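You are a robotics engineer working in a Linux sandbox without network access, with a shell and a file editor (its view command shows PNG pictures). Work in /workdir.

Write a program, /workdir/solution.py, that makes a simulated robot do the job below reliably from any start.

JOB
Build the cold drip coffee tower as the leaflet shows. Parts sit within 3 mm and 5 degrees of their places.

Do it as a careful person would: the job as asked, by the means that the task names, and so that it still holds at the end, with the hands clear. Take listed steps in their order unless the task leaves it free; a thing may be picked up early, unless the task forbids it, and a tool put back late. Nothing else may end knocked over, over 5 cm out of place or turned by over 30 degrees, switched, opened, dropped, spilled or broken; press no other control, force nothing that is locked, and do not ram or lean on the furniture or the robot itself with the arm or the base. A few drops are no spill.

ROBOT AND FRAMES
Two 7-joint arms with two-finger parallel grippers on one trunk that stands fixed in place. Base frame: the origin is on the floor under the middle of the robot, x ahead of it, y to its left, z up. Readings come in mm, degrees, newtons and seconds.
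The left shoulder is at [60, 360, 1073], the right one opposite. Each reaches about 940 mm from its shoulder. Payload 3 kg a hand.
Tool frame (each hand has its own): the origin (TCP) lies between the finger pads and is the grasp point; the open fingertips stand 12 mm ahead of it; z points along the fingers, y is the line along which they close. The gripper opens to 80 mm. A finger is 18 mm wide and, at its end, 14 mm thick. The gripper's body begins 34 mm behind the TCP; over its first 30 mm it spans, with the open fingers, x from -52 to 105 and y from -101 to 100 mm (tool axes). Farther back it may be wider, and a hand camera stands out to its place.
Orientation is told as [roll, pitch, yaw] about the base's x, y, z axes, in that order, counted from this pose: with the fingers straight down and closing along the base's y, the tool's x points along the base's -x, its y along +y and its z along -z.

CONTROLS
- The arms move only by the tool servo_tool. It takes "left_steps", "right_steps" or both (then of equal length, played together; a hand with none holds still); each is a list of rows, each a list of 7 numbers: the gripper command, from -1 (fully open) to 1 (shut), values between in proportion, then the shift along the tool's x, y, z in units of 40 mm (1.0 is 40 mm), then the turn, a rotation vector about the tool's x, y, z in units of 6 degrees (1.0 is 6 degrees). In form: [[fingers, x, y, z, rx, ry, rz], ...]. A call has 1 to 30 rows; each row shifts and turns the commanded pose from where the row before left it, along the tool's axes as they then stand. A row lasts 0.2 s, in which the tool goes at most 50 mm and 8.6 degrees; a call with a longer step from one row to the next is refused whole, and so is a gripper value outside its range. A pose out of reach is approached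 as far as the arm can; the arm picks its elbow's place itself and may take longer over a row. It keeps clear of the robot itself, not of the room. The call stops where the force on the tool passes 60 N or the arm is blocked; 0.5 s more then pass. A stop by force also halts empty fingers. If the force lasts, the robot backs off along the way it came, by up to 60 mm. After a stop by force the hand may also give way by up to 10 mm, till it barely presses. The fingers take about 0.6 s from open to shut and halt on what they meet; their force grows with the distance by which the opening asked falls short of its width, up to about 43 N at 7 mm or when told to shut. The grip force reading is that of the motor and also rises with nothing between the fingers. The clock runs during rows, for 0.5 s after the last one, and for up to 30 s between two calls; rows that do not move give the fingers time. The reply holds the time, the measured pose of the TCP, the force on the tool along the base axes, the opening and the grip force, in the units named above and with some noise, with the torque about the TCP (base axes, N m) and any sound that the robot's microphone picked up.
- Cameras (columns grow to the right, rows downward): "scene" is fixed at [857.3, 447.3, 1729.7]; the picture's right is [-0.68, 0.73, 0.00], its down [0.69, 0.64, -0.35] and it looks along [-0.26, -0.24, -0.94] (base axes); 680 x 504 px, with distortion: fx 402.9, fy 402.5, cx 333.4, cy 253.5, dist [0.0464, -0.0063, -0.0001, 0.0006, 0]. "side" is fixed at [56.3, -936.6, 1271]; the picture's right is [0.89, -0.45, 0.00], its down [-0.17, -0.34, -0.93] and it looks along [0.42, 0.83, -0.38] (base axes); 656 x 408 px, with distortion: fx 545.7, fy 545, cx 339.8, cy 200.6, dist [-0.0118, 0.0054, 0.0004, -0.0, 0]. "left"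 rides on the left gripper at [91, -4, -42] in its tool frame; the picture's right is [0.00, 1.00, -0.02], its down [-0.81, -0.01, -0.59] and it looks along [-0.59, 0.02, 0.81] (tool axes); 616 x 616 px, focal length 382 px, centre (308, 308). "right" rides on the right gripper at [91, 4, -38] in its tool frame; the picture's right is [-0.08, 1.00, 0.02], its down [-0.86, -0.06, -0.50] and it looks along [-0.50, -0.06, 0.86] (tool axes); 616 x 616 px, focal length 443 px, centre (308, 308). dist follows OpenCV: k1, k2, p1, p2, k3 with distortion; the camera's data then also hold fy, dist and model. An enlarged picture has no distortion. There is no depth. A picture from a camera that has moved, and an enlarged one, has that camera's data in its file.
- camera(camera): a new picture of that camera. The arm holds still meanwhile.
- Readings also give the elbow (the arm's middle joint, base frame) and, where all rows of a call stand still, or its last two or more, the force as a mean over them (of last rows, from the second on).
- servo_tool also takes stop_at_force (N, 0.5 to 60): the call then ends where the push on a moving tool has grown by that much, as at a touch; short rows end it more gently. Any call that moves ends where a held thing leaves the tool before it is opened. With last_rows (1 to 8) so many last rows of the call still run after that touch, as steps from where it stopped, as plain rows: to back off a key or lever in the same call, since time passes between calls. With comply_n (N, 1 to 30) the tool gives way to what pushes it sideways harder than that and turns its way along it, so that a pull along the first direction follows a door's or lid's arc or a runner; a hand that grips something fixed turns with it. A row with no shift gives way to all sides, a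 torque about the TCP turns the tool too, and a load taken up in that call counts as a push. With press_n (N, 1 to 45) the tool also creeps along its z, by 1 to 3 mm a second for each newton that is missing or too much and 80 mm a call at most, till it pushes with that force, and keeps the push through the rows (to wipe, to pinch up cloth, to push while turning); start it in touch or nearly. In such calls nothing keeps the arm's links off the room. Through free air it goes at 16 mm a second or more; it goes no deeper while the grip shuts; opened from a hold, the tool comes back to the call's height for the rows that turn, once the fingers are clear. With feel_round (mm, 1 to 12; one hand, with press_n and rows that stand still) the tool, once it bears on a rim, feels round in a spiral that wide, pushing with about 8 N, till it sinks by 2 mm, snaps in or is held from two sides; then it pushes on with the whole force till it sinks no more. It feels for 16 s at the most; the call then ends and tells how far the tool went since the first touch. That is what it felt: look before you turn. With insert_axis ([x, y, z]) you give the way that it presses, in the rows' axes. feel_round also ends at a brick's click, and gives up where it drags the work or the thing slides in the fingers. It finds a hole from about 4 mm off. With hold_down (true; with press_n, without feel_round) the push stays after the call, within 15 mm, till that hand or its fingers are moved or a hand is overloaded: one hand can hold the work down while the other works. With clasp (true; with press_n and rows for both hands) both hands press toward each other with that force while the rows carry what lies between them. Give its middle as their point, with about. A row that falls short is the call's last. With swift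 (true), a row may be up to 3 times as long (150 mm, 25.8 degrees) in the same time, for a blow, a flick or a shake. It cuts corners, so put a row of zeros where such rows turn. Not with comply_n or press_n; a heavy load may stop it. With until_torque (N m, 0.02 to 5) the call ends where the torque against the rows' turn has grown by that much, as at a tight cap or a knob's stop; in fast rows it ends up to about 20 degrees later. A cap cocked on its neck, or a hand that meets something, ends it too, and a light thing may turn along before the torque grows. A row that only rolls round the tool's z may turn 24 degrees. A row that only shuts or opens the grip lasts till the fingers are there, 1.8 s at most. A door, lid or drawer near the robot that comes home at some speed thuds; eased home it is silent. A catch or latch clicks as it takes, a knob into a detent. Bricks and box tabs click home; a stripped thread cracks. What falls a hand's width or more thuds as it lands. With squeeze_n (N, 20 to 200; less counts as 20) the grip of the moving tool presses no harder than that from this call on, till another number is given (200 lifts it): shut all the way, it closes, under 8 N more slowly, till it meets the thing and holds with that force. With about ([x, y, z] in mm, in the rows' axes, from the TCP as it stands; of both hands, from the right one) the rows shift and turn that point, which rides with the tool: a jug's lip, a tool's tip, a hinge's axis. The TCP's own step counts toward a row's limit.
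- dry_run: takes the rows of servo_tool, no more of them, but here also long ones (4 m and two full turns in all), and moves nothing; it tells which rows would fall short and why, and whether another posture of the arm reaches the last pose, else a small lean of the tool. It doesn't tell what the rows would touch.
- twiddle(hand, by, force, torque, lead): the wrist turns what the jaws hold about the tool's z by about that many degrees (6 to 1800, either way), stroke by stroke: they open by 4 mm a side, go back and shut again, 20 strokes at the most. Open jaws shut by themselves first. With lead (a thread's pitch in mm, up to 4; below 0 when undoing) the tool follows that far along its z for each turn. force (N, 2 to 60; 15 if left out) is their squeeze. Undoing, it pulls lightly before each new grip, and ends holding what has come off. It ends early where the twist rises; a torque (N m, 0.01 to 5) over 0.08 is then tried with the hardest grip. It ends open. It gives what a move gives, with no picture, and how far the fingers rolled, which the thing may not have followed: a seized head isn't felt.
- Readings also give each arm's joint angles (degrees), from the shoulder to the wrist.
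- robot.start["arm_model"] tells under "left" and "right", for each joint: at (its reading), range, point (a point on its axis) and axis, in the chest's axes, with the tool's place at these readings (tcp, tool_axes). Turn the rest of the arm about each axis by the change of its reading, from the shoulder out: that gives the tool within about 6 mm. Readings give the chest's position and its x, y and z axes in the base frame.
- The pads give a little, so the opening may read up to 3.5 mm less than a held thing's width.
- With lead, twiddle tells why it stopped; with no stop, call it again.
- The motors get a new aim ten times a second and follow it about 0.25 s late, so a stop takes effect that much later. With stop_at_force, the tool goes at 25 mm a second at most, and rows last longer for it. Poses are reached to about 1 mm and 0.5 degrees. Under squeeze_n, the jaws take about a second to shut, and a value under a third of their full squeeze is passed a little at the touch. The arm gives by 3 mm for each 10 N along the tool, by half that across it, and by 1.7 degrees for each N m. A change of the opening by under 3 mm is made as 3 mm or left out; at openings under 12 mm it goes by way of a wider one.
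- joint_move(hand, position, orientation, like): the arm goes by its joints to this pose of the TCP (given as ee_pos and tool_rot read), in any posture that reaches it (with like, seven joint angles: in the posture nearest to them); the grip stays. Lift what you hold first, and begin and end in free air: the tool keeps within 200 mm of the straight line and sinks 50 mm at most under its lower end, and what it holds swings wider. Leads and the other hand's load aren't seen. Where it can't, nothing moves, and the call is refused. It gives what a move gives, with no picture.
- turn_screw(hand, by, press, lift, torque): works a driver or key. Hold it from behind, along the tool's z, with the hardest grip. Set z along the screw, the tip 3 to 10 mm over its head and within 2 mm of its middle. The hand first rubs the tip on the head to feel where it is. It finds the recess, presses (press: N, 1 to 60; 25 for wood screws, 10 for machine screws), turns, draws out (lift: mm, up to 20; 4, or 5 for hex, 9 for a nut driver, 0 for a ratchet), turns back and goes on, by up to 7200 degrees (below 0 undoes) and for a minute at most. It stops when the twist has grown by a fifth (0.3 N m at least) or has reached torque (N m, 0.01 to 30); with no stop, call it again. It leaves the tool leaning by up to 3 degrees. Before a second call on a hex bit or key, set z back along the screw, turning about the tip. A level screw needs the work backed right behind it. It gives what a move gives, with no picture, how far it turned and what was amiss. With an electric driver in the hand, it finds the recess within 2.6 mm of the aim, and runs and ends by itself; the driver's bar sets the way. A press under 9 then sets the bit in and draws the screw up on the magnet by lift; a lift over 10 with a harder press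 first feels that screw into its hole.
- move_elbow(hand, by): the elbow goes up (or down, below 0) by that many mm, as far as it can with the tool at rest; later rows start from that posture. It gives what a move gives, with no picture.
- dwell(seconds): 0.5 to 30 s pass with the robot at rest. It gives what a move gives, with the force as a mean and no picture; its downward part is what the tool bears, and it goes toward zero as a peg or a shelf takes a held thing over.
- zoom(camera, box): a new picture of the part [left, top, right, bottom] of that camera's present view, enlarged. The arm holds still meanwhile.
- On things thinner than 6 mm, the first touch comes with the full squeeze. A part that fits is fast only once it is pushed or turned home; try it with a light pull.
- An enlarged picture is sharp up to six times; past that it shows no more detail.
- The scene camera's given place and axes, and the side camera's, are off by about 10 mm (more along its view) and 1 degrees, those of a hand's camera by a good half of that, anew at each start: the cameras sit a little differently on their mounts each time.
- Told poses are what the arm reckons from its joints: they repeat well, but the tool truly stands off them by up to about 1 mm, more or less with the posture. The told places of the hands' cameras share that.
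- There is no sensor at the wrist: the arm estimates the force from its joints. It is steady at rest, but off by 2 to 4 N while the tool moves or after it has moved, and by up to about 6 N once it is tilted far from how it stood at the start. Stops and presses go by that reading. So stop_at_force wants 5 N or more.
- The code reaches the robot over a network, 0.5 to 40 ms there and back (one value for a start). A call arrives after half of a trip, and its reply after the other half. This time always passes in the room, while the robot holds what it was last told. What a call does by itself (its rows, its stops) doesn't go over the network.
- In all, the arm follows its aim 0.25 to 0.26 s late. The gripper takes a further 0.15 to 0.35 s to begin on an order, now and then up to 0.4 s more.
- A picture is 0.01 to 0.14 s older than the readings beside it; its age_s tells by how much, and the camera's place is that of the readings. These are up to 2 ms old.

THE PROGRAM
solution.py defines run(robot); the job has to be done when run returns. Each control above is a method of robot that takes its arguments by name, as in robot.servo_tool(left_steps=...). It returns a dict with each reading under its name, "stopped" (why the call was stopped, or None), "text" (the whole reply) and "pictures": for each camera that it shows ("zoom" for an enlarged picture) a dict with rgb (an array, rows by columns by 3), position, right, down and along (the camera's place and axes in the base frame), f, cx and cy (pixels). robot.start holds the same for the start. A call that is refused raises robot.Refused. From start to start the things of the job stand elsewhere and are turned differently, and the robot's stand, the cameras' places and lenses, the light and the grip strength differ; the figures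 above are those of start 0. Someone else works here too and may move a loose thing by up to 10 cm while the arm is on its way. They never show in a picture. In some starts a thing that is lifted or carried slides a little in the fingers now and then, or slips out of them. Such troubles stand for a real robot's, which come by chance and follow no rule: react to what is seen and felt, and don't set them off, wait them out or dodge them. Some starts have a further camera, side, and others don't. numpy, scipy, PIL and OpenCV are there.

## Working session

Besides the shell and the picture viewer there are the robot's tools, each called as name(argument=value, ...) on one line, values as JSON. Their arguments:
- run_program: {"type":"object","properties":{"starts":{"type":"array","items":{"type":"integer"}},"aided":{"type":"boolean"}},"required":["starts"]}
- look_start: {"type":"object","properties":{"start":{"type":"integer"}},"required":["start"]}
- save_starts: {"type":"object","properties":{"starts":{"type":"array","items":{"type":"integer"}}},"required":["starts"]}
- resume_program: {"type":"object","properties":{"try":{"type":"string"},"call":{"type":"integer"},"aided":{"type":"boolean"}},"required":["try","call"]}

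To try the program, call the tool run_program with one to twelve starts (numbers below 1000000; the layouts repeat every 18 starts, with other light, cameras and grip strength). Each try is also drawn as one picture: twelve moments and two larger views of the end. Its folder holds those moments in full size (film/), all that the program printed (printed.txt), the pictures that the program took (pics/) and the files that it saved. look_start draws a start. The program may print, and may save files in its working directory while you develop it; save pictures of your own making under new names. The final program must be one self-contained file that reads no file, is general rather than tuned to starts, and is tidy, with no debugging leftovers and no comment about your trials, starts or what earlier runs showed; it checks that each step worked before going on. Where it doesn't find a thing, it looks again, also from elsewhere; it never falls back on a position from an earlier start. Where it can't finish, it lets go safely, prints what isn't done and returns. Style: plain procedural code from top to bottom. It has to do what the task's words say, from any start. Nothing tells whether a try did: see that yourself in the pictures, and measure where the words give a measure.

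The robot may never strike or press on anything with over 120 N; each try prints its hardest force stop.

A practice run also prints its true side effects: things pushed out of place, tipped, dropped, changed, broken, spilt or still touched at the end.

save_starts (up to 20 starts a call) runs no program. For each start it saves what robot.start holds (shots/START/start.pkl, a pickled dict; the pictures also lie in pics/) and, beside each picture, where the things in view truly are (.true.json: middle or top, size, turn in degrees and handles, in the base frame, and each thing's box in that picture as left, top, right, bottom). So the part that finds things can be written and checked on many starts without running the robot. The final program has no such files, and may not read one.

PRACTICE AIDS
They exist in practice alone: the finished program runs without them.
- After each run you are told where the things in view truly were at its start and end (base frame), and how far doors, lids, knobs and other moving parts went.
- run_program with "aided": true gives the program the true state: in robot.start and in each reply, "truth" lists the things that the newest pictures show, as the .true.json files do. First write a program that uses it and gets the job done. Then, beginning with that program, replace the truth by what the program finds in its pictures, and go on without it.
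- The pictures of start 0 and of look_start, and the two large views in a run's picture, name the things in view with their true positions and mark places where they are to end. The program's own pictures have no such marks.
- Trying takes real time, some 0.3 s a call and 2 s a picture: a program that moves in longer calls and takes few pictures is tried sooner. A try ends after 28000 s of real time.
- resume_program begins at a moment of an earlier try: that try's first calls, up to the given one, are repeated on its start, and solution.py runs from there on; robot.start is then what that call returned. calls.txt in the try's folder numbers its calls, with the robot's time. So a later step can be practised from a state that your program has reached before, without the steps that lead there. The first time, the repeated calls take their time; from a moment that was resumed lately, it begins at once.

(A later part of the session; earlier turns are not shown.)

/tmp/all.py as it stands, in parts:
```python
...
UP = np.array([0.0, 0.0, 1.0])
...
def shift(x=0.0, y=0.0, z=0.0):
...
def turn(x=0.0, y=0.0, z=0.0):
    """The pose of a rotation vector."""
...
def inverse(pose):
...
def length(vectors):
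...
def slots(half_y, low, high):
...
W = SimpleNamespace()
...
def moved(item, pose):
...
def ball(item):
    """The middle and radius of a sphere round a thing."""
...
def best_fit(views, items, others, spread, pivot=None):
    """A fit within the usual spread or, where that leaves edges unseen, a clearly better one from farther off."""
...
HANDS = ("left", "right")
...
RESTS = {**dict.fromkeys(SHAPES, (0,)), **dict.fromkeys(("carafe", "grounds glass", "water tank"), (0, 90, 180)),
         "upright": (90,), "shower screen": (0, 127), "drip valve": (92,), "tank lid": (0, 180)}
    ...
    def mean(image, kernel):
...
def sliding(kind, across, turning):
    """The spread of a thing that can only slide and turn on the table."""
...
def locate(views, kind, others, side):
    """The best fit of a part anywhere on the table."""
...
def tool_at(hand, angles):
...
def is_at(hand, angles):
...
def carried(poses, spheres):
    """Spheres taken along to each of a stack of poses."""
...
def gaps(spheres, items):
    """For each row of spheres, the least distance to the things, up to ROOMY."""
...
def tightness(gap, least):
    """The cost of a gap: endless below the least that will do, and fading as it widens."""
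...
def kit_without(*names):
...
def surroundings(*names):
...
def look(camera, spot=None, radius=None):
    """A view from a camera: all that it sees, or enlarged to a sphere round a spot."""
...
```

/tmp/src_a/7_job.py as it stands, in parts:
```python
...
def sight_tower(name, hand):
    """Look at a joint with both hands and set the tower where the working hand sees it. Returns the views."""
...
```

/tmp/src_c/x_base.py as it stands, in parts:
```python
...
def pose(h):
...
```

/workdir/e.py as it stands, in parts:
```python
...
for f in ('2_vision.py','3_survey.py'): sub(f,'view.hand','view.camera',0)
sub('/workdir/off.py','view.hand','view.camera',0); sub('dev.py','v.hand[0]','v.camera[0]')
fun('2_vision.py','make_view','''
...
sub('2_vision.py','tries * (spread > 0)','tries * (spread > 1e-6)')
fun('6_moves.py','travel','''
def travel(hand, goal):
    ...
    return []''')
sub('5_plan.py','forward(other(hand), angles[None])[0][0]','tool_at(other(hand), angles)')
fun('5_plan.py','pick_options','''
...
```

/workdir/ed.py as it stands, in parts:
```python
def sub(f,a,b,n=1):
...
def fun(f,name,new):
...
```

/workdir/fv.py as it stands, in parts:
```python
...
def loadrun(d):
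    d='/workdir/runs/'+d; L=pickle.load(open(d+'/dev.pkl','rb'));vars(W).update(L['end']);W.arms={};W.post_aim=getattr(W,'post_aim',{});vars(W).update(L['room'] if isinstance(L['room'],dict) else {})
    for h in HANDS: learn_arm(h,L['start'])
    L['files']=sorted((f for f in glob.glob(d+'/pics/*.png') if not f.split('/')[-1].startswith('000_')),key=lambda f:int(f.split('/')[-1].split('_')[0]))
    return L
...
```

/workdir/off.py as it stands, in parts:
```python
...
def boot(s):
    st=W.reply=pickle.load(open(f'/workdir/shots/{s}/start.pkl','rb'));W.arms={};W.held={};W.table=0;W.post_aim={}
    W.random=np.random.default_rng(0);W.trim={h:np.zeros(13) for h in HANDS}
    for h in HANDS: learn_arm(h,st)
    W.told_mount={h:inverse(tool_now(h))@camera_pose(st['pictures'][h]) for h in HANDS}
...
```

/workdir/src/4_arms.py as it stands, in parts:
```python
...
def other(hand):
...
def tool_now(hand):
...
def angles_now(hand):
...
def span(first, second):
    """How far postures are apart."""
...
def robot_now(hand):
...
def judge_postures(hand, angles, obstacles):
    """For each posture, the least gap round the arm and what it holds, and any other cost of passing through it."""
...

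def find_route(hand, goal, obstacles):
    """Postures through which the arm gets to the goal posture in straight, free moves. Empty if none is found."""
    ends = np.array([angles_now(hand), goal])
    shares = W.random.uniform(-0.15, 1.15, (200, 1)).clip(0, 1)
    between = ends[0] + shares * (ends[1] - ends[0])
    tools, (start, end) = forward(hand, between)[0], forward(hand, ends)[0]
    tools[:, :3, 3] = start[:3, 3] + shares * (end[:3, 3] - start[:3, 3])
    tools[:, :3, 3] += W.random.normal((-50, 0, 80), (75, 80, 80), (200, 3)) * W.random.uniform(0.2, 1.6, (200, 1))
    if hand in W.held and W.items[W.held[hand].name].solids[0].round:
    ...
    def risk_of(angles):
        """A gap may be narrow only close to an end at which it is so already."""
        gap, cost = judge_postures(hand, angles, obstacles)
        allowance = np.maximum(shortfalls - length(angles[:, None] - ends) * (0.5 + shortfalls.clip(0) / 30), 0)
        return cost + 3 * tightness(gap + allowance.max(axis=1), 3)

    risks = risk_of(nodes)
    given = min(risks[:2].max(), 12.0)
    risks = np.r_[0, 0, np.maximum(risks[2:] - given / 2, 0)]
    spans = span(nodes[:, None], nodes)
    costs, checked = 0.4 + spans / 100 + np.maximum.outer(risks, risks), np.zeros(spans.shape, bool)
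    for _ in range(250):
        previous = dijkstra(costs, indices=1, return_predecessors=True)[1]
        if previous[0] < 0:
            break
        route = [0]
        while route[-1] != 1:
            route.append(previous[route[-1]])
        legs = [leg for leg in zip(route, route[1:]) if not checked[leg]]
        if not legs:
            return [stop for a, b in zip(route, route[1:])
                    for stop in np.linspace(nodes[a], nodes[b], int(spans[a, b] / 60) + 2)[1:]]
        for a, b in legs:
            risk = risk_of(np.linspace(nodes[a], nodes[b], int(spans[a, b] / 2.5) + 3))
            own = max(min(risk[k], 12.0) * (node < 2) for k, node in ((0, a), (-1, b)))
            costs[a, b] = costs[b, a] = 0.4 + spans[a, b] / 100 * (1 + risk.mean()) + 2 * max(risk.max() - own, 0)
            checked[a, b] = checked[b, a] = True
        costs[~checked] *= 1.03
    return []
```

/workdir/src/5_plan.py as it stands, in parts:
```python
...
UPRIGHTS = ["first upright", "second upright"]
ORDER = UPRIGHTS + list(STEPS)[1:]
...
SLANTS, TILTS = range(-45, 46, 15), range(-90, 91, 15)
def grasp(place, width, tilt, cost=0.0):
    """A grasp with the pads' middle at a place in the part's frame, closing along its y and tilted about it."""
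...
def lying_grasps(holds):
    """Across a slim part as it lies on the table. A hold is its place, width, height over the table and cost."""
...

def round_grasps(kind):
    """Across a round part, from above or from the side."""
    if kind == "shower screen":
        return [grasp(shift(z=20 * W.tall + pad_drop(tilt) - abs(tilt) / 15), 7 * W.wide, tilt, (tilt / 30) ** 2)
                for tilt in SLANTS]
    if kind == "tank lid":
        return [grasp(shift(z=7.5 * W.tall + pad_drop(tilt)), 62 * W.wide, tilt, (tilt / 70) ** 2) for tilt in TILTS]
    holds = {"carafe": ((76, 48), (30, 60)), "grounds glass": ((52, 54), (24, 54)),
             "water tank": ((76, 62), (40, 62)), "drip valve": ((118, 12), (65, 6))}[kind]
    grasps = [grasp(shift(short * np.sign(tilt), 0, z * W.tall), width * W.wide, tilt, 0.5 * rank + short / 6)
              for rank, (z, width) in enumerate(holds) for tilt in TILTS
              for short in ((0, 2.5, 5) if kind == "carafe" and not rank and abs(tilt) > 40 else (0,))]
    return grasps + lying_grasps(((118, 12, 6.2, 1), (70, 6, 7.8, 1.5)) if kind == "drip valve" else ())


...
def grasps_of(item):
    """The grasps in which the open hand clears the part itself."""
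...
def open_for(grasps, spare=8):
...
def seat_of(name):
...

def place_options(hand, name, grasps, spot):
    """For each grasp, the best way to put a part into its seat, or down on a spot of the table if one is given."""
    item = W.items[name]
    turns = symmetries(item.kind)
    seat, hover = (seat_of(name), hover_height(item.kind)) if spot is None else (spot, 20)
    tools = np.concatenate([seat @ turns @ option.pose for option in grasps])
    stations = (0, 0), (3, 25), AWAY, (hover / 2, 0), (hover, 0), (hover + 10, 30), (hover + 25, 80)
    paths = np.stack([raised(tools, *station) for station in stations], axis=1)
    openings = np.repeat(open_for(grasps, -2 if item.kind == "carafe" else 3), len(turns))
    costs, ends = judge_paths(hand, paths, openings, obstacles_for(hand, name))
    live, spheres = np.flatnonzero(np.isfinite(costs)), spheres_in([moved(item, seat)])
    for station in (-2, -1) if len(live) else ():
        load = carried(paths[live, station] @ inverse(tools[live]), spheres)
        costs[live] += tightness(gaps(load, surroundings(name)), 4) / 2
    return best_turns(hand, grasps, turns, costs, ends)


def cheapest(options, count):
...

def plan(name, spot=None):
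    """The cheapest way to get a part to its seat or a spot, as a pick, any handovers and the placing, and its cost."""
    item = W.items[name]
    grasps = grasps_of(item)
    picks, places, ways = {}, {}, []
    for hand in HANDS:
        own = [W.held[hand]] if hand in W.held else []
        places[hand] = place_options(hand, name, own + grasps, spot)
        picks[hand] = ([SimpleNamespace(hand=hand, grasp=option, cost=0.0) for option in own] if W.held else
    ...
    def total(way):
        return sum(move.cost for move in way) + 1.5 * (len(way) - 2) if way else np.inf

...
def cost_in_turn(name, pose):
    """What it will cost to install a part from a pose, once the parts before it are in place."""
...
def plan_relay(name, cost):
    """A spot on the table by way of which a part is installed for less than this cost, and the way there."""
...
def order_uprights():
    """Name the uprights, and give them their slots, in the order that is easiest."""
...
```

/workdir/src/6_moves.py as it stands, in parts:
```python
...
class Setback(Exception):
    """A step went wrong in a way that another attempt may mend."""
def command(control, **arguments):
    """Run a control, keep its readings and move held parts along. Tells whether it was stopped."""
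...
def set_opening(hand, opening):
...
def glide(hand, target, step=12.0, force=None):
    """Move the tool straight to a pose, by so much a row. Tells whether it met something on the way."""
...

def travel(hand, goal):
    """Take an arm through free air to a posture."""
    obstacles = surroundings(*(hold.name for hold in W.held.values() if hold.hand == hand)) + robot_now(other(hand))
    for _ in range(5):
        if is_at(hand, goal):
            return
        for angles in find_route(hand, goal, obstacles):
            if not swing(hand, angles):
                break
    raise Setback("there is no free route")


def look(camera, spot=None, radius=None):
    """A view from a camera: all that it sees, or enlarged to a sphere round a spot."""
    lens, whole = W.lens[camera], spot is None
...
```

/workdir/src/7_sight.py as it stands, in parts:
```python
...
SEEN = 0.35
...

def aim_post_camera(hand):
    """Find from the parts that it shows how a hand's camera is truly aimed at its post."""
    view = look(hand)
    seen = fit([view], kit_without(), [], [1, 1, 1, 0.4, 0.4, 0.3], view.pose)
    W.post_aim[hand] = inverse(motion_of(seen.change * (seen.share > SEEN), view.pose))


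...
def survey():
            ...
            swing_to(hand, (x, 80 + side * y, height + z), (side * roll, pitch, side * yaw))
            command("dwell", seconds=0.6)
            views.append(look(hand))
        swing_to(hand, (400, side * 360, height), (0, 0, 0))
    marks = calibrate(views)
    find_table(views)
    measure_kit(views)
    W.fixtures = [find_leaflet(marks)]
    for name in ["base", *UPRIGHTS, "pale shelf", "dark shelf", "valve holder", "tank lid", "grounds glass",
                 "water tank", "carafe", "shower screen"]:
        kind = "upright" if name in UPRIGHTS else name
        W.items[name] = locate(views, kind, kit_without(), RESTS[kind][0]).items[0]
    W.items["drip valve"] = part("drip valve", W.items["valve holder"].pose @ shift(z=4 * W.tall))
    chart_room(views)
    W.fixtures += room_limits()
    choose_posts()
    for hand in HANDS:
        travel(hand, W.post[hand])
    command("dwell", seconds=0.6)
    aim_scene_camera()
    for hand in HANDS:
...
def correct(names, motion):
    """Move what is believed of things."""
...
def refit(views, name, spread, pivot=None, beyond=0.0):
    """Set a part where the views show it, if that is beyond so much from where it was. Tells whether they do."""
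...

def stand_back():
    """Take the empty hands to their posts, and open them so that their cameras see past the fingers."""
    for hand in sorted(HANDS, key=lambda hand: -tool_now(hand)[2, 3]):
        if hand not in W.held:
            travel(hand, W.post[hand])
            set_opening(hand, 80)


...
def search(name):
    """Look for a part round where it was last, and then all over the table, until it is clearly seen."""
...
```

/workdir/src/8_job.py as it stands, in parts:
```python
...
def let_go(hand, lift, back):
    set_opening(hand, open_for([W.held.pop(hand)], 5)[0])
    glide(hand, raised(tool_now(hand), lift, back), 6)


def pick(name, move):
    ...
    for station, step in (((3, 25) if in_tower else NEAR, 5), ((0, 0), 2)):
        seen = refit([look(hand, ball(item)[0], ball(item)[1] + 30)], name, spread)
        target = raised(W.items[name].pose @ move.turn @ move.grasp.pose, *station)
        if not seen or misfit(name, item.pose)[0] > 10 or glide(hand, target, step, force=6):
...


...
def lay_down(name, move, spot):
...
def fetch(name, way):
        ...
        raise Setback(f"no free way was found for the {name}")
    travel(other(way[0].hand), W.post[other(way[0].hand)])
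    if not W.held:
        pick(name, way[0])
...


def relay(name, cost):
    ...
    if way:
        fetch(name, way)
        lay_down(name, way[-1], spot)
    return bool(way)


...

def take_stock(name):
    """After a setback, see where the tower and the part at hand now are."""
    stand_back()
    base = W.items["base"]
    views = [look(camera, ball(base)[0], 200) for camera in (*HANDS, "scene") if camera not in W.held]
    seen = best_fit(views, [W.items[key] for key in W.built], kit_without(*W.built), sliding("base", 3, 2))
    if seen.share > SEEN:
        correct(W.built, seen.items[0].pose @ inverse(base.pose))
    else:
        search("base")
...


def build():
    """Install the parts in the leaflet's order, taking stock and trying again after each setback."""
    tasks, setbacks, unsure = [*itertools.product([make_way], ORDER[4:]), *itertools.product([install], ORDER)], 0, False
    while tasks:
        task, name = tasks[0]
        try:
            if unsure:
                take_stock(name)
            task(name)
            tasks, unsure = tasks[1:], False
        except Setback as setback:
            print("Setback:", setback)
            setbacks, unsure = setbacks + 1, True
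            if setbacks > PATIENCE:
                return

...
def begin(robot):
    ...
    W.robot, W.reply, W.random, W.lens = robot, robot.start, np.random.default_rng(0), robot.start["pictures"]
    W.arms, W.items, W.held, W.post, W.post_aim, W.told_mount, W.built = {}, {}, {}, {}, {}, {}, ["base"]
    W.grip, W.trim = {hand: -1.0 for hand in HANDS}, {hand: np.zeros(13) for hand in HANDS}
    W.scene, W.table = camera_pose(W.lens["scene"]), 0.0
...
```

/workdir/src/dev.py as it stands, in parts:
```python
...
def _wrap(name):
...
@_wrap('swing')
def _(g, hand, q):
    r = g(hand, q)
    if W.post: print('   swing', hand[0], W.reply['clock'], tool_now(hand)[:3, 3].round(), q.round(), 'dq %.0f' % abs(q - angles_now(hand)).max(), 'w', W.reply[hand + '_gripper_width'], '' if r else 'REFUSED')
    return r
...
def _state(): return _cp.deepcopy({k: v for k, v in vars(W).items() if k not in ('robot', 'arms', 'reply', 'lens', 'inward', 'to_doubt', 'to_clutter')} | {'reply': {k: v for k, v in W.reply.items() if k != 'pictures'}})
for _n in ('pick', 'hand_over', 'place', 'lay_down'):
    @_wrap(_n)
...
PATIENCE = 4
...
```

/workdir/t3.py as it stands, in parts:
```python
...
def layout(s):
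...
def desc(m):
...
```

```bash
cd /workdir && export OMP_NUM_THREADS=1 && python3 - <<'E'
import off,inspect
from fv import *
src=open('/workdir/src/4_arms.py').read(); src=src[src.index('def find_route'):]
src=src.replace("            checked[a, b] = checked[b, a] = True","            checked[a, b] = checked[b, a] = True; LOG.append((_,a,b,round(costs[a,b],1),int(np.isinf(risk).sum()),len(risk)))").replace("    spans = span(","    print(np.isinf(risks).sum(), np.percentile(risks[np.isfinite(risks)],[10,50,90]))\n    spans = span(")
off.LOG=[]; exec(src,vars(off))
L=loadrun('018_start6')
n,name,move,st=L['states'][9]; vars(W).update(st)
giver=other(move.hand)
obstacles = surroundings(name) + robot_now(move.hand)
t=time.time();print(off.find_route(giver,move.offer,obstacles),time.time()-t)
print(off.LOG[:30]); print(off.LOG[-20:]); print(tool_now(giver)[:3,3], W.items['base'].pose[:3,3], W.table)
E
```

```text
62 [0.3  0.92 4.04]
[] 1.8038296699523926
[(0, 0, 1, inf, 10, 20), (1, 0, 91, 0.8, 0, 3), (1, 91, 1, inf, 9, 20), (2, 0, 2, 0.8, 0, 5), (2, 2, 1, inf, 10, 19), (3, 0, 139, 0.8, 0, 4), (3, 139, 1, inf, 10, 19), (4, 0, 73, 1.1, 0, 10), (4, 73, 1, inf, 7, 18), (5, 0, 74, inf, 12, 21), (5, 74, 1, 0.8, 0, 12), (6, 0, 78, 1.1, 0, 8), (6, 78, 1, inf, 10, 19), (7, 0, 156, 1.2, 0, 6), (7, 156, 1, inf, 10, 20), (8, 0, 16, inf, 12, 20), (8, 16, 1, 0.7, 0, 9), (9, 0, 140, inf, 9, 17), (9, 140, 1, 0.8, 0, 11), (10, 0, 113, inf, 8, 18), (10, 113, 1, 0.6, 0, 6), (11, 0, 168, inf, 9, 18), (11, 168, 1, 0.6, 0, 8), (12, 0, 149, 1.5, 0, 6), (12, 149, 1, inf, 10, 20), (13, 0, 99, inf, 9, 16), (13, 99, 1, 0.7, 0, 10), (14, 91, 74, inf, 12, 21), (15, 2, 74, inf, 12, 21), (16, 139, 74, inf, 12, 21)]
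[(231, 78, 102, inf, 8, 17), (232, 149, 102, inf, 8, 19), (233, 156, 102, inf, 9, 20), (234, 139, 102, inf, 7, 20), (235, 2, 102, inf, 7, 20), (236, 0, 102, inf, 9, 21), (237, 91, 102, inf, 9, 21), (238, 47, 102, inf, 8, 21), (239, 73, 102, inf, 6, 22), (240, 115, 173, inf, 8, 16), (240, 173, 45, 2.3, 0, 5), (241, 78, 173, inf, 9, 17), (242, 156, 173, inf, 10, 20), (243, 149, 173, inf, 10, 20), (244, 139, 173, inf, 10, 21), (245, 0, 173, inf, 10, 21), (246, 2, 173, inf, 10, 21), (247, 91, 173, inf, 9, 21), (248, 47, 173, inf, 7, 22), (249, 73, 173, inf, 8, 23)]
[656.47 565.45 902.84] [622.29 362.02 836.02] 836.5805890608225
```

```bash
cd /workdir && export OMP_NUM_THREADS=1 && rm -rf /tmp/src_d && cp -r src /tmp/src_d && cat > t7.py <<'E'
"route finder test on logged states"
from fv import *
tot=[];fails=0;T=0
for d in sys.argv[1:]:
    L=loadrun(d)
    for n,name,move,st in L['states']:
        vars(W).update(st);W.random=np.random.default_rng(1)
        hand,goal=(other(move.hand),move.offer) if n=='hand_over' else (move.hand,move.angles)
        obstacles = surroundings(*(hold.name for hold in W.held.values() if hold.hand == hand)) + robot_now(other(hand))
        t=time.time();r=find_route(hand,goal,obstacles);T+=time.time()-t
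        if not r: fails+=1;print('FAIL',d,n,name);continue
        P=np.array([angles_now(hand)]+r);fine=np.vstack([np.linspace(a,b,12) for a,b in zip(P,P[1:])])
        g,c=judge_postures(hand,fine,obstacles)
        tot.append((len(r),span(P[1:],P[:-1]).sum(),min(g.min()-min(g[0],g[-1]),0),g.min()<8,c.max()))
print(fails,len(tot),np.mean(tot,axis=0),T)
E
python3 t7.py 018_start{4,6,8,10,14,16} & 
python3 - <<'E'
import time; time.sleep(5)
from ed import *
sub('4_arms.py','''            risk = risk_of(np.linspace(nodes[a], nodes[b], int(spans[a, b] / 2.5) + 3))
            own = max(min(risk[k], 12.0) * (node < 2) for k, node in ((0, a), (-1, b)))
            costs[a, b] = costs[b, a] = 0.4 + spans[a, b] / 100 * (1 + risk.mean()) + 2 * max(risk.max() - own, 0)
            checked[a, b] = checked[b, a] = True
        costs[~checked] *= 1.03
''','''            leg = np.linspace(nodes[a], nodes[b], int(spans[a, b] / 2.5) + 3)
            risk = risk_of(leg)
            peak = max(risk.max() - max(min(risk[k], 12.0) * (node < 2) for k, node in ((0, a), (-1, b))), 0)
            costs[a, b] = costs[b, a] = 0.4 + spans[a, b] / 100 * (1 + risk.mean()) + 2 * peak
            checked[a, b] = checked[b, a] = True
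            # Legs that pass close to the worst of this one are likely to be bad as well.
            to_worst = span(nodes, np.average(leg, axis=0, weights=np.clip(risk, 0.1, 20) ** 4))
            costs += ~checked * min(peak / 4, 1) * np.exp((spans - np.add.outer(to_worst, to_worst)) / 4)
        costs[~checked] *= 1.02
''')
E
python3 t7.py 018_start{4,6,8,10,14,16} | sed 's/^/NEW /'; wait
```

```text
NEW 0 143 [ 2.32 83.81 -2.52  0.06  1.21] 16.538397550582886
FAIL 018_start4 lay_down pale shelf
FAIL 018_start6 hand_over pale shelf
FAIL 018_start6 hand_over pale shelf
FAIL 018_start6 hand_over pale shelf
4 139 [ 2.45 79.39 -4.3   0.07  1.22] 35.62605047225952
```

```bash
cd /workdir && grep -l -E 'left the tool|slipped|thud' runs/*/dev.txt; for s in 4 9; do grep -v 'fit#' runs/015_start$s/dev.txt | grep -B6 -A2 -E 'left the tool|slipped' | cut -c1-230 | head -24; done
```

```text
runs/015_start4/dev.txt
runs/015_start9/dev.txt
runs/018_start12/dev.txt
   glide l 580.9 place [0.  0.  4.2] left [ 0.4  0.2 -0.4] 0.1 dF [ 0.3  0.  -0.2] w 65.8 
   glide l 585.1 place [-6.4 65.8 57.3] left [0.2 0.3 0.5] 0.2 dF [-0.2  0.7  0.8] w 65.8 
Setback: the first upright does not go into its seat
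   swing l 587.0 [ 559.  232. 1241.] [  2. -17.   2. 118.  35.  69. -74.] dq 0 w 65.8 
   swing l 589.0 [ 379.  338. 1316.] [  5. -57.  -3. 138.   4.  71. -32.] dq 0 w 65.6 
PLACE first upright l[12,2,118 t62 v w66]0.8 t 589.0 state 4 call 623
   ! joint_move 591.9 heard: thud stopped (left hand): the held thing left the tool; the commanded pose is now the measured one
Setback: the arm was stopped on its way
   swing l 593.8 [ 378.  338. 1316.] [  5. -57.  -3. 138.   4.  71. -32.] dq 0 w 0.0 
Setback: the first upright slipped out of the fingers
Not done: the first upright slipped out of the fingers
PICK first upright l[9,0,91 t75 ^ w51]1.2 t 88.7 state 0 call 44
   swing l 94.8 [ 568.  320. 1012.] [   1.   -3.   -1.  132.   24.   52. -123.] dq 1 w 59.0 
   swing l 96.7 [648. 250. 833.] [   6.   35.    4.  104.    2.   56. -165.] dq 0 w 59.0 
   glide l 100.7 pick [ -6.6  -0.5 -52.8] left [-0.2  0.7  0.1] 0.3 dF [-1.5 -0.2  0.8] w 59.0 
   glide l 104.0 pick [ -2.1   0.6 -25.4] left [-0.2 -0.6 -1.2] 0.2 dF [0.6 0.9 0. ] w 59.0 
   grip first upright 51.2 50.6 41.5 True
   ! servo_tool 108.0 stopped in row 10 (left hand): the held thing left the tool; the commanded pose is now the measured one
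   glide l 108.0 pick [ 0.  0. 50.] left [ 0.5  0.1 12.9] 0.1 dF [-1.8 -0.8 -1.8] w 40.5 HIT
PLACE first upright l[9,0,91 t75 ^ w51]0.8 t 108.0 state 1 call 54
   swing l 110.5 [626. 188. 858.] [  5.  32.   5. 106.  29.  61. -96.] dq 1 w 0.0 
Setback: the first upright slipped out of the fingers
   swing l 112.5 [ 562.  293. 1021.] [  0.  -4.  -1. 133.  37.  54. -88.] dq 2 w 0.0 
   swing l 114.2 [ 444.  356. 1091.] [ -4. -40.  -7. 160.  46.  48. -81.] dq 1 w 0.0 
--
   swing r 485.4 [ 766. -279.  873.] [-10.  51.   5.  80.  59.  73.  53.] dq 0 w 48.0 
   glide r 489.0 pick [ -0.3  24.7 -38.7] left [-0.3 -0.5 -0.6] 0.3 dF [ 0.7 -1.9  0.7] w 48.0 
   glide r 493.0 pick [ -1.1   6.7 -22.6] left [-0.8 -0.2 -0.2] 0.3 dF [-0.3  0.1 -0.8] w 48.0 
   grip carafe 40.1 40.7 41.4 True
   glide r 497.9 pick [ 0.  0. 50.] left [0.8 0.1 2.8] 0.3 dF [ 2.  1. -6.] w 40.7 
PLACE carafe r[5,0,73 t60 ^ w40]5.2 t 497.9 state 8 call 474
   ! joint_move 499.8 heard: thud stopped (right hand): the held thing left the tool; the commanded pose is now the measured one
Setback: the arm was stopped on its way
   swing r 501.5 [ 561. -337. 1076.] [-12.   3.  -4. 121.  52.  86.  15.] dq 1 w 0.0 
Setback: the carafe slipped out of the fingers
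```

```bash
cd /workdir && export OMP_NUM_THREADS=1 && python3 - <<'E'
from ed import *
fun('6_moves.py','swing','''
def swing(hand, angles, halvings=3):
    """Move an arm by its joints to a posture, in shorter stages where the robot refuses. Tells whether it was stopped."""
    tool = tool_at(hand, angles)
    with warnings.catch_warnings():
        warnings.simplefilter("ignore")  # At a pitch of 90 degrees, any split between roll and yaw will do.
        orientation = Rotation.from_matrix((tool @ DOWN)[:3, :3]).as_euler("xyz", degrees=True)
    try:
        return command("joint_move", hand=hand, position=tool[:3, 3].tolist(), orientation=orientation.tolist(),
                       like=angles.tolist())
    except W.robot.Refused:
        if not halvings:
            return glide(hand, tool, 5, force=10)
        return any(swing(hand, stage, halvings - 1) for stage in ((angles_now(hand) + angles) / 2, angles))
''')
fun('6_moves.py','travel','''
def travel(hand, goal):
    """Take an arm through free air to a posture."""
    obstacles = surroundings(*(hold.name for hold in W.held.values() if hold.hand == hand)) + robot_now(other(hand))
    for _ in range(5):
        if is_at(hand, goal):
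            return
        for angles in find_route(hand, goal, obstacles):
            before = angles_now(hand)
            if swing(hand, angles):
                swing(hand, before)
                raise Setback("the arm was stopped on its way")
    raise Setback("there is no free route")
''')
sub('5_plan.py','''def round_grasps(kind):''','''def carafe_grasps():
    """By the neck. The fingers thicken behind their tips, so where the uprights stand close they stop short."""
    grasps = []
    for tilt, short in itertools.product(TILTS, (0, 2.5, 5)):
        slant = np.radians(max(abs(tilt), 1))
        between = (29.5 * W.wide - short + 10 * np.cos(slant)) / np.sin(slant)
        spare = 27.6 * W.wide - min(17 + 0.36 * between, 26.3)
        if spare > -1.6 and (abs(tilt) > 40 or not short):
            grasps.append(grasp(shift(short * np.sign(tilt), 0, 76 * W.tall), 48.6 * W.wide, tilt,
                                short / 6 + max(0.7 - spare, 0) ** 2))
    return grasps


def round_grasps(kind):''')
sub('5_plan.py','''    if kind == "shower screen":
        return [grasp(shift(z=20''','''    if kind == "carafe":
        return carafe_grasps()
    if kind == "shower screen":
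        return [grasp(shift(z=20''')
sub('5_plan.py','''    holds = {"carafe": ((76, 48), (30, 60)), "grounds glass": ((52, 54), (24, 54)),
             "water tank": ((76, 62), (40, 62)), "drip valve": ((118, 12), (65, 6))}[kind]
    grasps = [grasp(shift(short * np.sign(tilt), 0, z * W.tall), width * W.wide, tilt, 0.5 * rank + short / 6)
              for rank, (z, width) in enumerate(holds) for tilt in TILTS
              for short in ((0, 2.5, 5) if kind == "carafe" and not rank and abs(tilt) > 40 else (0,))]
    return grasps + lying_grasps(((118, 12, 6.2, 1), (70, 6, 7.8, 1.5)) if kind == "drip valve" else ())
''','''    holds = {"carafe": ((30, 60, 0.5),), "grounds glass": ((52, 54, 0), (24, 54, 0.5)),
             "water tank": ((76, 62, 0), (40, 62, 0.5)), "drip valve": ((118, 12, 0), (65, 6, 0.5))}[kind]
    grasps = [grasp(shift(z=z * W.tall), width * W.wide, tilt, cost) for z, width, cost in holds for tilt in TILTS]
    if kind == "carafe":
        return grasps + neck_grasps()
    return grasps + lying_grasps(((118, 12, 6.2, 1), (70, 6, 7.8, 1.5)) if kind == "drip valve" else ())
''')
sub('5_plan.py','''    if kind == "carafe":
        return carafe_grasps()
''','')
sub('5_plan.py','''def carafe_grasps():
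    """By the neck. The fingers''','''def neck_grasps():
    """By the carafe's neck. The fingers''')
sub('8_job.py','''    set_opening(hand, open_for([W.held.pop(hand)], 5)[0])
''','''    """Open just enough to free the part, least of all between the uprights, and draw back."""
    spare = 3.2 if W.held.pop(hand).name == "carafe" else 5.5
    set_opening(hand, max(W.reply[hand + "_gripper_width"], 8) + spare)
''')
E
for s in "1 9 10" "11 12 0 14"; do python3 - $s <<'E' &
from t3 import *
for s in map(int,sys.argv[1:]):
    layout(s);order_uprights()
    for name in UPRIGHTS: W.items[name]=moved(W.items[name],seat_of(name));W.built.append(name)
    way,c=plan('carafe');print(s,'%.3f'%W.wide,round(c,1),[desc(m) for m in way])
    G=grasps_of(W.items['carafe'])
    for h in HANDS: print('    ',[desc(m) for m in cheapest(place_options(h,'carafe',G,None),5)])
E
done; wait
```

```text
1 0.897 11.7 ['l[7,0,71 t45 ^ w43]4.3', 'l[7,0,71 t45 ^ w43]7.4']
     ['l[8,0,69 t90 ^ w43]4.9', 'l[5,0,69 t90 ^ w43]5.9', 'l[7,0,69 t75 ^ w43]6.6', 'l[2,0,69 t75 ^ w43]6.9', 'l[3,0,69 t90 ^ w43]7.0']
     []
9 0.853 56.8 ['r[2,0,30 t60 ^ w51]45.1', 'l[8,0,72 t90 ^ w41]4.1', 'l[8,0,72 t90 ^ w41]6.2']
     ['l[8,0,72 t90 ^ w41]6.2']
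     ['r[8,0,72 t90 ^ w41]6.3']
10 0.897 12.3 ['l[-7,0,76 t45 v w43]4.5', 'l[-7,0,76 t45 v w43]7.9']
     ['l[-7,0,76 t45 v w43]7.9', 'l[7,0,76 t45 ^ w43]8.0', 'l[-7,0,76 t60 v w43]9.1', 'l[-5,0,76 t60 v w43]9.4', 'l[5,0,76 t60 ^ w43]9.5']
     ['r[-7,0,76 t60 v w43]8.8', 'r[7,0,76 t60 ^ w43]9.0', 'r[-5,0,76 t60 v w43]9.6', 'r[5,0,76 t60 ^ w43]9.8']
11 0.898 18.7 ['l[7,0,71 t45 ^ w43]11.4', 'l[7,0,71 t45 ^ w43]7.2']
     ['l[8,0,69 t90 ^ w43]4.8', 'l[5,0,69 t90 ^ w43]5.8', 'l[7,0,69 t75 ^ w43]6.5', 'l[2,0,69 t75 ^ w43]6.8', 'l[3,0,69 t90 ^ w43]6.8']
     []
12 0.878 inf []
     ['l[8,0,66 t90 ^ w42]5.8', 'l[5,0,66 t90 ^ w42]7.4', 'l[7,0,67 t75 ^ w42]8.1']
     ['r[8,0,66 t90 ^ w42]5.9', 'r[5,0,66 t90 ^ w42]7.5', 'r[7,0,67 t75 ^ w42]8.2']
0 0.918 7.0 ['l[8,0,70 t90 ^ w44]1.8', 'l[8,0,70 t90 ^ w44]5.2']
     ['l[8,0,70 t90 ^ w44]5.2', 'l[5,0,70 t90 ^ w44]5.7', 'l[7,0,72 t60 ^ w44]6.1', 'l[3,0,70 t90 ^ w44]6.1', 'l[7,0,72 t45 ^ w44]6.3']
     ['r[8,0,70 t90 ^ w44]4.7', 'r[5,0,70 t90 ^ w44]5.3', 'r[2,0,71 t75 ^ w44]5.7', 'r[5,0,71 t75 ^ w44]5.7', 'r[3,0,70 t90 ^ w44]5.8']
14 0.940 6.6 ['l[2,0,69 t45 ^ w45]1.8', 'l[2,0,69 t45 ^ w45]4.8']
     ['l[5,0,67 t75 ^ w45]4.2', 'l[2,0,67 t75 ^ w45]4.3', 'l[7,0,67 t75 ^ w45]4.4', 'l[7,0,68 t60 ^ w45]4.4', 'l[7,0,69 t45 ^ w45]4.7']
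     ['r[7,0,69 t45 ^ w45]5.2', 'r[2,0,69 t45 ^ w45]5.3', 'r[7,0,68 t60 ^ w45]5.3', 'r[4,0,69 t45 ^ w45]5.4', 'r[-2,0,69 t45 v w45]5.5']
```

```bash
cd /workdir && export OMP_NUM_THREADS=1 && python3 - <<'E'
from fv import *
from t3 import desc
z=np.linspace(-34,11,46)
def backs(w,hull):
    y=np.minimum(18.1-0.36*z,26.3) if hull else np.interp(z,[-23,-6,11],[26,15,14.5])
    return np.array([(x,s*(w/2+yy),zz,0) for x in (-9.5,0,9.5) for s in (-1,1) for yy,zz in zip(y,z)])
for d in ['018_start%d'%s for s in (0,10,12,14,16,6)]+['015_start1']:
    L=loadrun(d)
    for n,name,move,st in L['states']:
        if n!='place' or name not in ('carafe','grounds glass','shower screen'): continue
        vars(W).update(st)
        tool=seat_of(name)@move.turn@move.grasp.pose
        o=kit_without(name); w=max(move.grasp.width,8)
        yaw=np.degrees(np.arctan2(*(inverse(W.items['base'].pose)@tool)[[1,0],1]))
        print(d,'%.3f'%W.wide,name,desc(move),'yaw %.0f'%yaw,[round(gaps(carried(tool[None],backs(ww,h)),o)[0],1) for h in (1,0) for ww in (w,w+5)])
E
for s in 0 10 14; do awk '/PLACE grou/{p=1} p' runs/018_start$s/dev.txt | grep -v 'fit#' | grep -m8 -E 'glide|release' | cut -c1-170; done
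```

```text
018_start0 0.918 carafe r[2,0,71 t75 ^ w44]4.2 yaw 180 [-0.6, -3.1, -0.3, -2.8]
018_start0 0.918 grounds glass l[0,0,51 t0 - w49]1.6 yaw -45 [13.2, 13.2, 13.2, 13.2]
018_start0 0.918 shower screen r[0,0,31 t15 v w6]5.0 yaw 60 [-0.2, -0.2, -0.2, -0.2]
018_start10 0.897 carafe l[-7,0,76 t45 v w43]5.1 yaw 180 [-1.2, -3.5, -0.9, -3.4]
018_start10 0.897 grounds glass l[0,0,53 t15 v w48]3.2 yaw -90 [31.2, 32.2, 31.4, 32.4]
018_start10 0.897 shower screen l[0,0,32 t15 v w6]4.9 yaw -120 [-0.2, -0.2, -0.2, -0.2]
018_start12 0.878 carafe r[-7,0,68 t45 v w42]5.3 yaw -0 [-1.4, -3.2, -1.4, -2.6]
018_start14 0.940 carafe l[2,0,69 t45 ^ w45]3.9 yaw 180 [0.0, -2.5, 0.3, -2.2]
018_start14 0.940 grounds glass l[0,0,48 t15 v w50]1.5 yaw -90 [27.6, 28.7, 27.7, 28.9]
018_start14 0.940 shower screen r[-1,0,30 t30 v w6]5.4 yaw -0 [-1.5, -1.5, -1.5, -1.5]
018_start16 0.989 carafe l[2,0,86 t75 ^ w47]2.9 yaw 180 [1.4, -1.1, 1.7, -0.8]
018_start16 0.989 grounds glass l[0,0,61 t0 - w53]3.0 yaw 60 [26.6, 26.8, 26.6, 26.8]
018_start16 0.989 shower screen l[0,0,35 t15 v w6]4.7 yaw 60 [-0.2, -0.2, -0.2, -0.2]
018_start6 1.012 carafe l[-7,0,81 t45 v w48]3.2 yaw -0 [2.0, -0.5, 2.3, -0.2]
018_start6 1.012 grounds glass l[0,0,57 t0 - w54]1.5 yaw 45 [15.6, 15.6, 15.6, 15.6]
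018_start6 1.012 shower screen l[0,0,33 t15 v w7]4.7 yaw 60 [-0.2, -0.2, -0.2, -0.2]
015_start1 0.897 carafe l[7,0,71 t45 ^ w42]4.4 yaw 180 [-0.7, -2.9, -0.4, -2.3]
015_start1 0.897 grounds glass l[0,0,50 t0 - w48]1.7 yaw 45 [12.7, 12.7, 12.7, 12.7]
015_start1 0.897 shower screen r[-1,0,30 t30 v w6]6.1 yaw 90 [-1.5, -1.5, -1.5, -1.5]
   glide l 444.8 line_up [  -0.9   -2.9 -109.1] left [0.3 0.3 1. ] 0.2 dF [ 0.9 -1.8 -0.5] w 49.3 
   glide l 455.2 enter [  0.   0. -12.] left [-0.4  0.1  0.5] 0.0 dF [ 0.3 -0.2  1.7] w 49.3 
   glide l 457.7 insert [ 0.   0.  -7.9] left [-0.2  0.1 -5.9] 0.1 dF [0.5 0.1 1.4] w 49.3 HIT
  before release grounds glass off [-0.2 -0.3  0.2] ang 0.4 ('TRUE err', array([ 0.7, -0.1, -0.2]), 'tilt', 0, 'foot 124.1')
   glide l 463.5 let_go [-0.1  0.1 90. ] left [-0.4 -0.2  0.2] 0.1 dF [ 0.8  1.  -3. ] w 54.2 
  after release grounds glass off [ 0.1  0.4 -0.2] ang 0.6 ('TRUE err', array([-0.2, -0.2, -0.4]), 'tilt', 0, 'foot 124.1')
   glide r 480.1 pick [  5.6  -5.7 -53.7] left [-0.   0.1 -0. ] 0.1 dF [-0.6 -2.2  0.7] w 15.1 
   glide r 483.3 pick [  1.7  -1.5 -25.9] left [0.4 0.4 0. ] 0.1 dF [-0.2  3.7 -0.8] w 15.1 
   glide l 578.0 line_up [  21.2   -3.3 -105.6] left [ 0.8 -0.5 -0.5] 0.3 dF [0.7 1.7 1.6] w 48.4 
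   glide l 588.2 enter [  0.   0. -12.] left [-0.6  0.4  0.3] 0.0 dF [ 0.3 -0.3 -1. ] w 48.4 
   glide l 591.1 insert [ 0.  0. -9.] left [ 0.1  0.3 -6. ] 0.0 dF [-1.   1.2  2.3] w 48.4 HIT
  before release grounds glass off [-0.8  0.6  0.3] ang 0.4 ('TRUE err', array([-0. ,  0.6, -2.4]), 'tilt', 0, 'foot 123.6')
   glide l 596.6 let_go [-19.6   3.8  87.5] left [-0.7  0.1 -0.3] 0.1 dF [-1.6 -2.4 -0.3] w 53.3 
  after release grounds glass off [-0.7  0.4 -0.1] ang 0.4 ('TRUE err', array([ 0.1,  0.6, -2.1]), 'tilt', 0, 'foot 123.6')
   glide l 605.4 pick [ -1.2  -7.9 -51.8] left [-0.2 -0.2 -0.2] 0.2 dF [1.3 1.  1.8] w 16.4 
   glide l 608.5 pick [  0.6  -2.8 -25.2] left [ 0.4 -0.3  0.2] 0.4 dF [-0.5 -1.  -0.8] w 16.4 
   glide l 374.6 line_up [   9.3  -20.7 -106.8] left [0.2 2.8 0.6] 0.1 dF [ 0.9 -0.5 -0.9] w 50.0 
   glide l 375.6 line_up [-0.1  3.1  0.3] left [ 0.6 -0.8 -0.1] 0.1 dF [ 0.3 -1.1 -0.2] w 50.0 
   glide l 385.8 enter [  0.   0. -12.] left [-0.1  0.8  1. ] 0.0 dF [ 0.6 -0.8  0.2] w 49.9 
  before release grounds glass off [-0.8  0.1  1. ] ang 0.8 ('TRUE err', array([-0.3, -0.2, -0. ]), 'tilt', 1, 'foot 124.0')
   glide l 391.4 let_go [-8.6 19.2 87.2] left [-0.6 -0.3 -0.8] 0.1 dF [-0.4 -0.1 -2.7] w 55.9 
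  after release grounds glass off [-0.3 -0.5  0.3] ang 0.7 ('TRUE err', array([0.2, 0.6, 0.1]), 'tilt', 0, 'foot 124.0')
   glide r 409.4 pick [  8.5  -9.1 -50.4] left [ 0.3  0.3 -0.3] 0.2 dF [ 0.7 -1.1  0.3] w 16.2 
   glide r 412.6 pick [  3.1  -3.2 -25.5] left [ 0.  -1.   0.8] 0.2 dF [-1.3 -0.1  0. ] w 16.2 
```

```bash
cd /workdir && export OMP_NUM_THREADS=1 && python3 - <<'E'
from ed import *
fun('5_plan.py','neck_grasps','')
sub('5_plan.py','''    holds = {"carafe": ((30, 60, 0.5),), "grounds glass": ((52, 54, 0), (24, 54, 0.5)),
             "water tank": ((76, 62, 0), (40, 62, 0.5)), "drip valve": ((118, 12, 0), (65, 6, 0.5))}[kind]
    grasps = [grasp(shift(z=z * W.tall), width * W.wide, tilt, cost) for z, width, cost in holds for tilt in TILTS]
    if kind == "carafe":
        return grasps + neck_grasps()
''','''    holds = {"carafe": ((76, 48.6), (30, 60)), "grounds glass": ((52, 54), (24, 54)),
             "water tank": ((76, 62), (40, 62)), "drip valve": ((118, 12), (65, 6))}[kind]
    grasps = [grasp(shift(short * np.sign(tilt), 0, z * W.tall), width * W.wide, tilt, 0.5 * rank + short / 6)
              for rank, (z, width) in enumerate(holds) for tilt in TILTS
              for short in ((0, 2.5, 5) if kind == "carafe" and not rank and abs(tilt) > 40 else (0,))]
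''')
sub('5_plan.py','''def place_options(''','''def crowding(tools, widths):
    """The cost of the fingers' thick backs coming close to the uprights, which have a little play in their slots."""
    back = np.array([(x, min(18.1 - 0.36 * z, 26.3), z, 0) for x in (-10, 10) for z in range(-34, 11)])
    spheres = np.hstack([carried(tools @ [turn(z=yaw) @ shift(y=width / 2) for width in widths], back) for yaw in (0, 180)])
    gap = gaps(spheres, [W.items[name] for name in UPRIGHTS])
    return np.where(gap < -1.5, np.inf, np.maximum(0.4 - gap, 0) ** 2)


def place_options(''')
sub('5_plan.py','''        costs[live] += tightness(gaps(load, surroundings(name)), 4) / 2
''','''        costs[live] += tightness(gaps(load, surroundings(name)), 4) / 2
    if name == "carafe" and len(live):
        costs[live] += crowding(tools[live], openings[live] + 2)
''')
sub('5_plan.py','''-2 if item.kind == "carafe" else 3''','''-2 if name == "carafe" else 3''')
E
cat > t8.py <<'E'
from t3 import *
for s in map(int,sys.argv[1:]):
    layout(s);order_uprights()
    c=cost_in_turn('carafe',W.items['carafe'].pose)
    if c>AWKWARD:
        spot,way=plan_relay('carafe',c); print(s,'relay',round(c,1),[desc(m) for m in way])
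        if way: W.items['carafe']=moved(W.items['carafe'],spot)
    for name in UPRIGHTS: W.items[name]=moved(W.items[name],seat_of(name));W.built.append(name)
    way,c=plan('carafe');print(s,'%.3f'%W.wide,round(c,1),[desc(m) for m in way])
    G=grasps_of(W.items['carafe'])
    for h in HANDS: print('    ',[desc(m) for m in cheapest(place_options(h,'carafe',G,None),5)])
E
python3 t8.py 1 9 10 > /tmp/a & python3 t8.py 11 12 0 14; wait; cat /tmp/a
```

```text
11 relay 14.5 ['l[-1,0,71 t30 v w43]0.9', 'l[-1,0,71 t30 v w43]0.3']
11 0.898 6.3 ['l[7,0,70 t60 ^ w43]0.9', 'l[7,0,70 t60 ^ w43]5.3']
     ['l[8,0,69 t90 ^ w43]4.7', 'l[5,0,69 t90 ^ w43]5.3', 'l[-7,0,71 t45 v w43]5.3', 'l[-7,0,70 t60 v w43]5.3', 'l[7,0,70 t60 ^ w43]5.3']
     []
12 0.878 9.5 ['r[7,0,68 t45 ^ w42]2.8', 'r[7,0,68 t45 ^ w42]6.7']
     ['l[8,0,66 t90 ^ w42]5.7', 'l[7,0,67 t60 ^ w42]6.0', 'l[5,0,67 t60 ^ w42]6.2', 'l[7,0,68 t45 ^ w42]6.6', 'l[5,0,66 t90 ^ w42]7.1']
     ['r[8,0,66 t90 ^ w42]5.8', 'r[7,0,67 t60 ^ w42]6.0', 'r[5,0,67 t60 ^ w42]6.3', 'r[7,0,68 t45 ^ w42]6.7', 'r[-7,0,68 t45 v w42]6.9']
0 0.918 6.2 ['l[7,0,72 t60 ^ w44]1.1', 'l[7,0,72 t60 ^ w44]5.1']
     ['l[7,0,72 t60 ^ w44]5.1', 'l[8,0,70 t90 ^ w44]5.1', 'l[7,0,72 t45 ^ w44]5.3', 'l[5,0,70 t90 ^ w44]5.4', 'l[5,0,72 t60 ^ w44]5.7']
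     ['r[8,0,70 t90 ^ w44]4.7', 'r[7,0,72 t60 ^ w44]4.8', 'r[5,0,70 t90 ^ w44]5.0', 'r[7,0,72 t45 ^ w44]5.2', 'r[5,0,72 t60 ^ w44]5.5']
14 0.940 5.6 ['l[7,0,68 t60 ^ w45]1.8', 'l[7,0,68 t60 ^ w45]3.8']
     ['l[7,0,68 t60 ^ w45]3.8', 'l[5,0,67 t75 ^ w45]4.0', 'l[2,0,67 t75 ^ w45]4.2', 'l[7,0,67 t75 ^ w45]4.2', 'l[7,0,69 t45 ^ w45]4.3']
     ['r[7,0,68 t60 ^ w45]4.7', 'r[7,0,69 t45 ^ w45]4.8', 'r[-7,0,69 t45 v w45]5.1', 'r[2,0,69 t45 ^ w45]5.1', 'r[5,0,68 t60 ^ w45]5.3']
1 0.897 7.4 ['l[7,0,71 t45 ^ w43]1.8', 'l[7,0,71 t45 ^ w43]5.6']
     ['l[8,0,69 t90 ^ w43]4.7', 'l[5,0,69 t90 ^ w43]5.4', 'l[7,0,70 t60 ^ w43]5.4', 'l[-7,0,70 t60 v w43]5.5', 'l[-7,0,71 t45 v w43]5.5']
     []
9 relay 15.3 ['r[1,0,74 t30 ^ w41]0.9', 'r[1,0,74 t30 ^ w41]0.2']
9 0.853 7.8 ['r[8,0,72 t90 ^ w41]1.5', 'r[8,0,72 t90 ^ w41]6.3']
     ['l[8,0,72 t90 ^ w41]6.1']
     ['r[8,0,72 t90 ^ w41]6.3']
10 0.897 8.0 ['l[-7,0,76 t45 v w43]1.9', 'l[-7,0,76 t45 v w43]6.1']
     ['l[-7,0,76 t45 v w43]6.1', 'l[7,0,76 t45 ^ w43]6.2', 'l[-7,0,76 t60 v w43]8.8', 'l[-5,0,76 t60 v w43]9.2', 'l[5,0,76 t60 ^ w43]9.3']
     ['r[-7,0,76 t60 v w43]8.6', 'r[7,0,76 t60 ^ w43]8.8', 'r[-5,0,76 t60 v w43]9.3', 'r[5,0,76 t60 ^ w43]9.5']
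```

```bash
cd /workdir && export OMP_NUM_THREADS=1 && python3 - <<'E'
from ed import *
sub('5_plan.py','np.where(gap < -1.5, np.inf, np.maximum(0.4 - gap, 0) ** 2)','np.where(gap < -2, np.inf, 2 * np.maximum(0.2 - gap, 0) ** 2)')
sub('5_plan.py','''def plan(name, spot=None):''','''def letdowns(move):
    """How often this hand and much the same grasp have been tried in vain in the present step."""
    return sum(tried.hand == move.hand and length((tried.grasp.pose - move.grasp.pose) @ (0, 0, -30, 1)) < 12
               for tried in W.tried)


def plan(name, spot=None):''')
sub('5_plan.py','sum(move.cost for move in way) + 1.5','sum(move.cost + 0.4 * letdowns(move) for move in way) + 1.5')
sub('8_job.py','''    travel(other(way[0].hand), W.post[other(way[0].hand)])
''','''    W.tried += way
    travel(other(way[0].hand), W.post[other(way[0].hand)])
''')
sub('8_job.py','''        seen = refit([look(hand, ball(item)[0], ball(item)[1] + 30)], name, spread)
''','''        seen = any(refit([look(camera, ball(item)[0], ball(item)[1] + 30)], name, spread, beyond=doubt)
                   for camera, doubt in ((hand, 0), (other(hand), 5), ("scene", 8)))
''')
sub('8_job.py','''        lay_down(name, way[-1], spot)
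''','''        lay_down(name, way[-1], spot)
        W.tried = []
''')
fun('8_job.py','take_stock','''
def take_stock(name):
    """After a setback, see where the tower and the part at hand now are."""
    stand_back()
    if not sight_tower():
        search("base")
    if not W.held:
        search(name)
''')
sub('7_sight.py','''def stand_back():''','''def sight_tower():
    """Set the tower where the free cameras show it. Tells whether they do."""
    base = W.items["base"]
    views = [look(camera, base.pose[:3, 3] + 120 * UP, 240) for camera in (*HANDS, "scene") if camera not in W.held]
    seen = best_fit(views, [W.items[key] for key in W.built], kit_without(*W.built), sliding("base", 3, 2))
    if seen.share > SEEN:
        correct(W.built, seen.items[0].pose @ inverse(base.pose))
    return seen.share > SEEN


def stand_back():''')
fun('8_job.py','build','''
def build():
    """Install the parts in the leaflet's order, taking stock and trying again after each setback."""
    tasks, setbacks, unsure = [*itertools.product([make_way], ORDER[2:]), *itertools.product([install], ORDER)], 0, False
    while tasks and setbacks <= PATIENCE:
        task, name = tasks[0]
        try:
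            if unsure:
                take_stock(name)
            task(name)
            tasks, unsure, W.tried = tasks[1:], False, []
        except (Setback, W.robot.Refused) as setback:
            print("Setback:", setback)
            setbacks, unsure = setbacks + 1, True
''')
sub('8_job.py','''    W.arms, W.items, W.held, W.post, W.post_aim, W.told_mount, W.built = {}, {}, {}, {}, {}, {}, ["base"]
''','''    W.arms, W.told_mount, W.post, W.post_aim = {}, {}, {}, {}
    W.items, W.sides, W.held, W.tried, W.built = {}, {}, {}, [], ["base"]
''')
sub('7_sight.py','''    for name in ["base", *UPRIGHTS, "pale shelf", "dark shelf", "valve holder", "tank lid", "grounds glass",
                 "water tank", "carafe", "shower screen"]:
        kind = "upright" if name in UPRIGHTS else name
        W.items[name] = locate(views, kind, kit_without(), RESTS[kind][0]).items[0]
''','''    doubtful = []
    for name in ["base", *UPRIGHTS, "pale shelf", "dark shelf", "valve holder", "tank lid", "grounds glass",
                 "water tank", "carafe", "shower screen"]:
        kind = "upright" if name in UPRIGHTS else name
        seen = locate(views, kind, kit_without(), RESTS[kind][0])
        W.items[name] = seen.items[0]
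        doubtful += [name] * (seen.share < SEEN)
''')
sub('7_sight.py','''        aim_post_camera(hand)


def misfit''','''        aim_post_camera(hand)
    for name in doubtful:
        search(name)


def misfit''')
sub('7_sight.py','''doubtful += [name] * (seen.share < SEEN)''','''if seen.share < SEEN:
            doubtful.append(name)''')
sub('/workdir/off.py','W.post_aim={}','W.post_aim={};W.tried=[]')
sub('/workdir/fv.py',"W.arms={};","W.arms={};W.tried=[];")
sub('dev.py',"""    r = g(hand, q)
""","""    r = g(hand, q, *a)
""")
sub('dev.py',"def _(g, hand, q):","def _(g, hand, q, *a):")
sub('dev.py',"'' if r else 'REFUSED')","'STOPPED' * r, 'REFUSED %d' % a if a else '')")
open('/workdir/src/dev.py','a').write('''@_wrap('locate')
def _(g, views, kind, others, side):
    r = g(views, kind, others, side)
    if not W.post: print('   locate', kind, '%.2f %d' % (r.share, r.count))
    return r
''')
E
./build.sh; python3 - <<'E'
import cv2,numpy as np,glob
sift=cv2.SIFT_create()
def feat(f):
    im=cv2.imread(f);g=cv2.cvtColor(im,cv2.COLOR_BGR2GRAY);g=cv2.convertScaleAbs(g,alpha=130/np.median(g));return (im,)+sift.detectAndCompute(g,None)
def pics(s): return sorted((f for f in glob.glob(f'runs/{s}/pics/*.png') if 'left' in f or 'right' in f),key=lambda f:int(f.split('/')[-1].split('_')[0]))[:14]
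ref=max((feat(f) for f in pics('018_start0')),key=lambda x:len(x[1]))
out=[]
for d in ['018_start%d'%s for s in (0,4,6,7,8,10,11,12,13,14,16,17)]:
    best=None
    for f in pics(d):
        im,k,c=feat(f)
        if len(k)<30: continue
        m=[a for a,b in cv2.BFMatcher().knnMatch(c,ref[2],k=2) if a.distance<.75*b.distance]
        if len(m)<12: continue
        H,inl=cv2.findHomography(np.float32([k[a.queryIdx].pt for a in m]),np.float32([ref[1][a.trainIdx].pt for a in m]),cv2.RANSAC,2)
        if H is not None and (best is None or inl.sum()>best[0]): best=(inl.sum(),cv2.warpPerspective(im,H,(616,616)),np.float32([ref[1][a.trainIdx].pt for a in m])[inl[:,0]>0])
    out.append(best)
P=np.vstack([o[2] for o in out[1:]]);lo=np.maximum(P.min(0)-10,0).astype(int);hi=(P.max(0)+10).astype(int)
ims=[cv2.resize(o[1][lo[1]:hi[1],lo[0]:hi[0]],(420,250)) for o in out];ims=[cv2.convertScaleAbs(i,alpha=190/np.percentile(i,70)) for i in ims]
cv2.imwrite('v/leaf.png',np.vstack([np.hstack(ims[k:k+3]) for k in range(0,12,3)]))
E
```

```text
2028 solution.py
```

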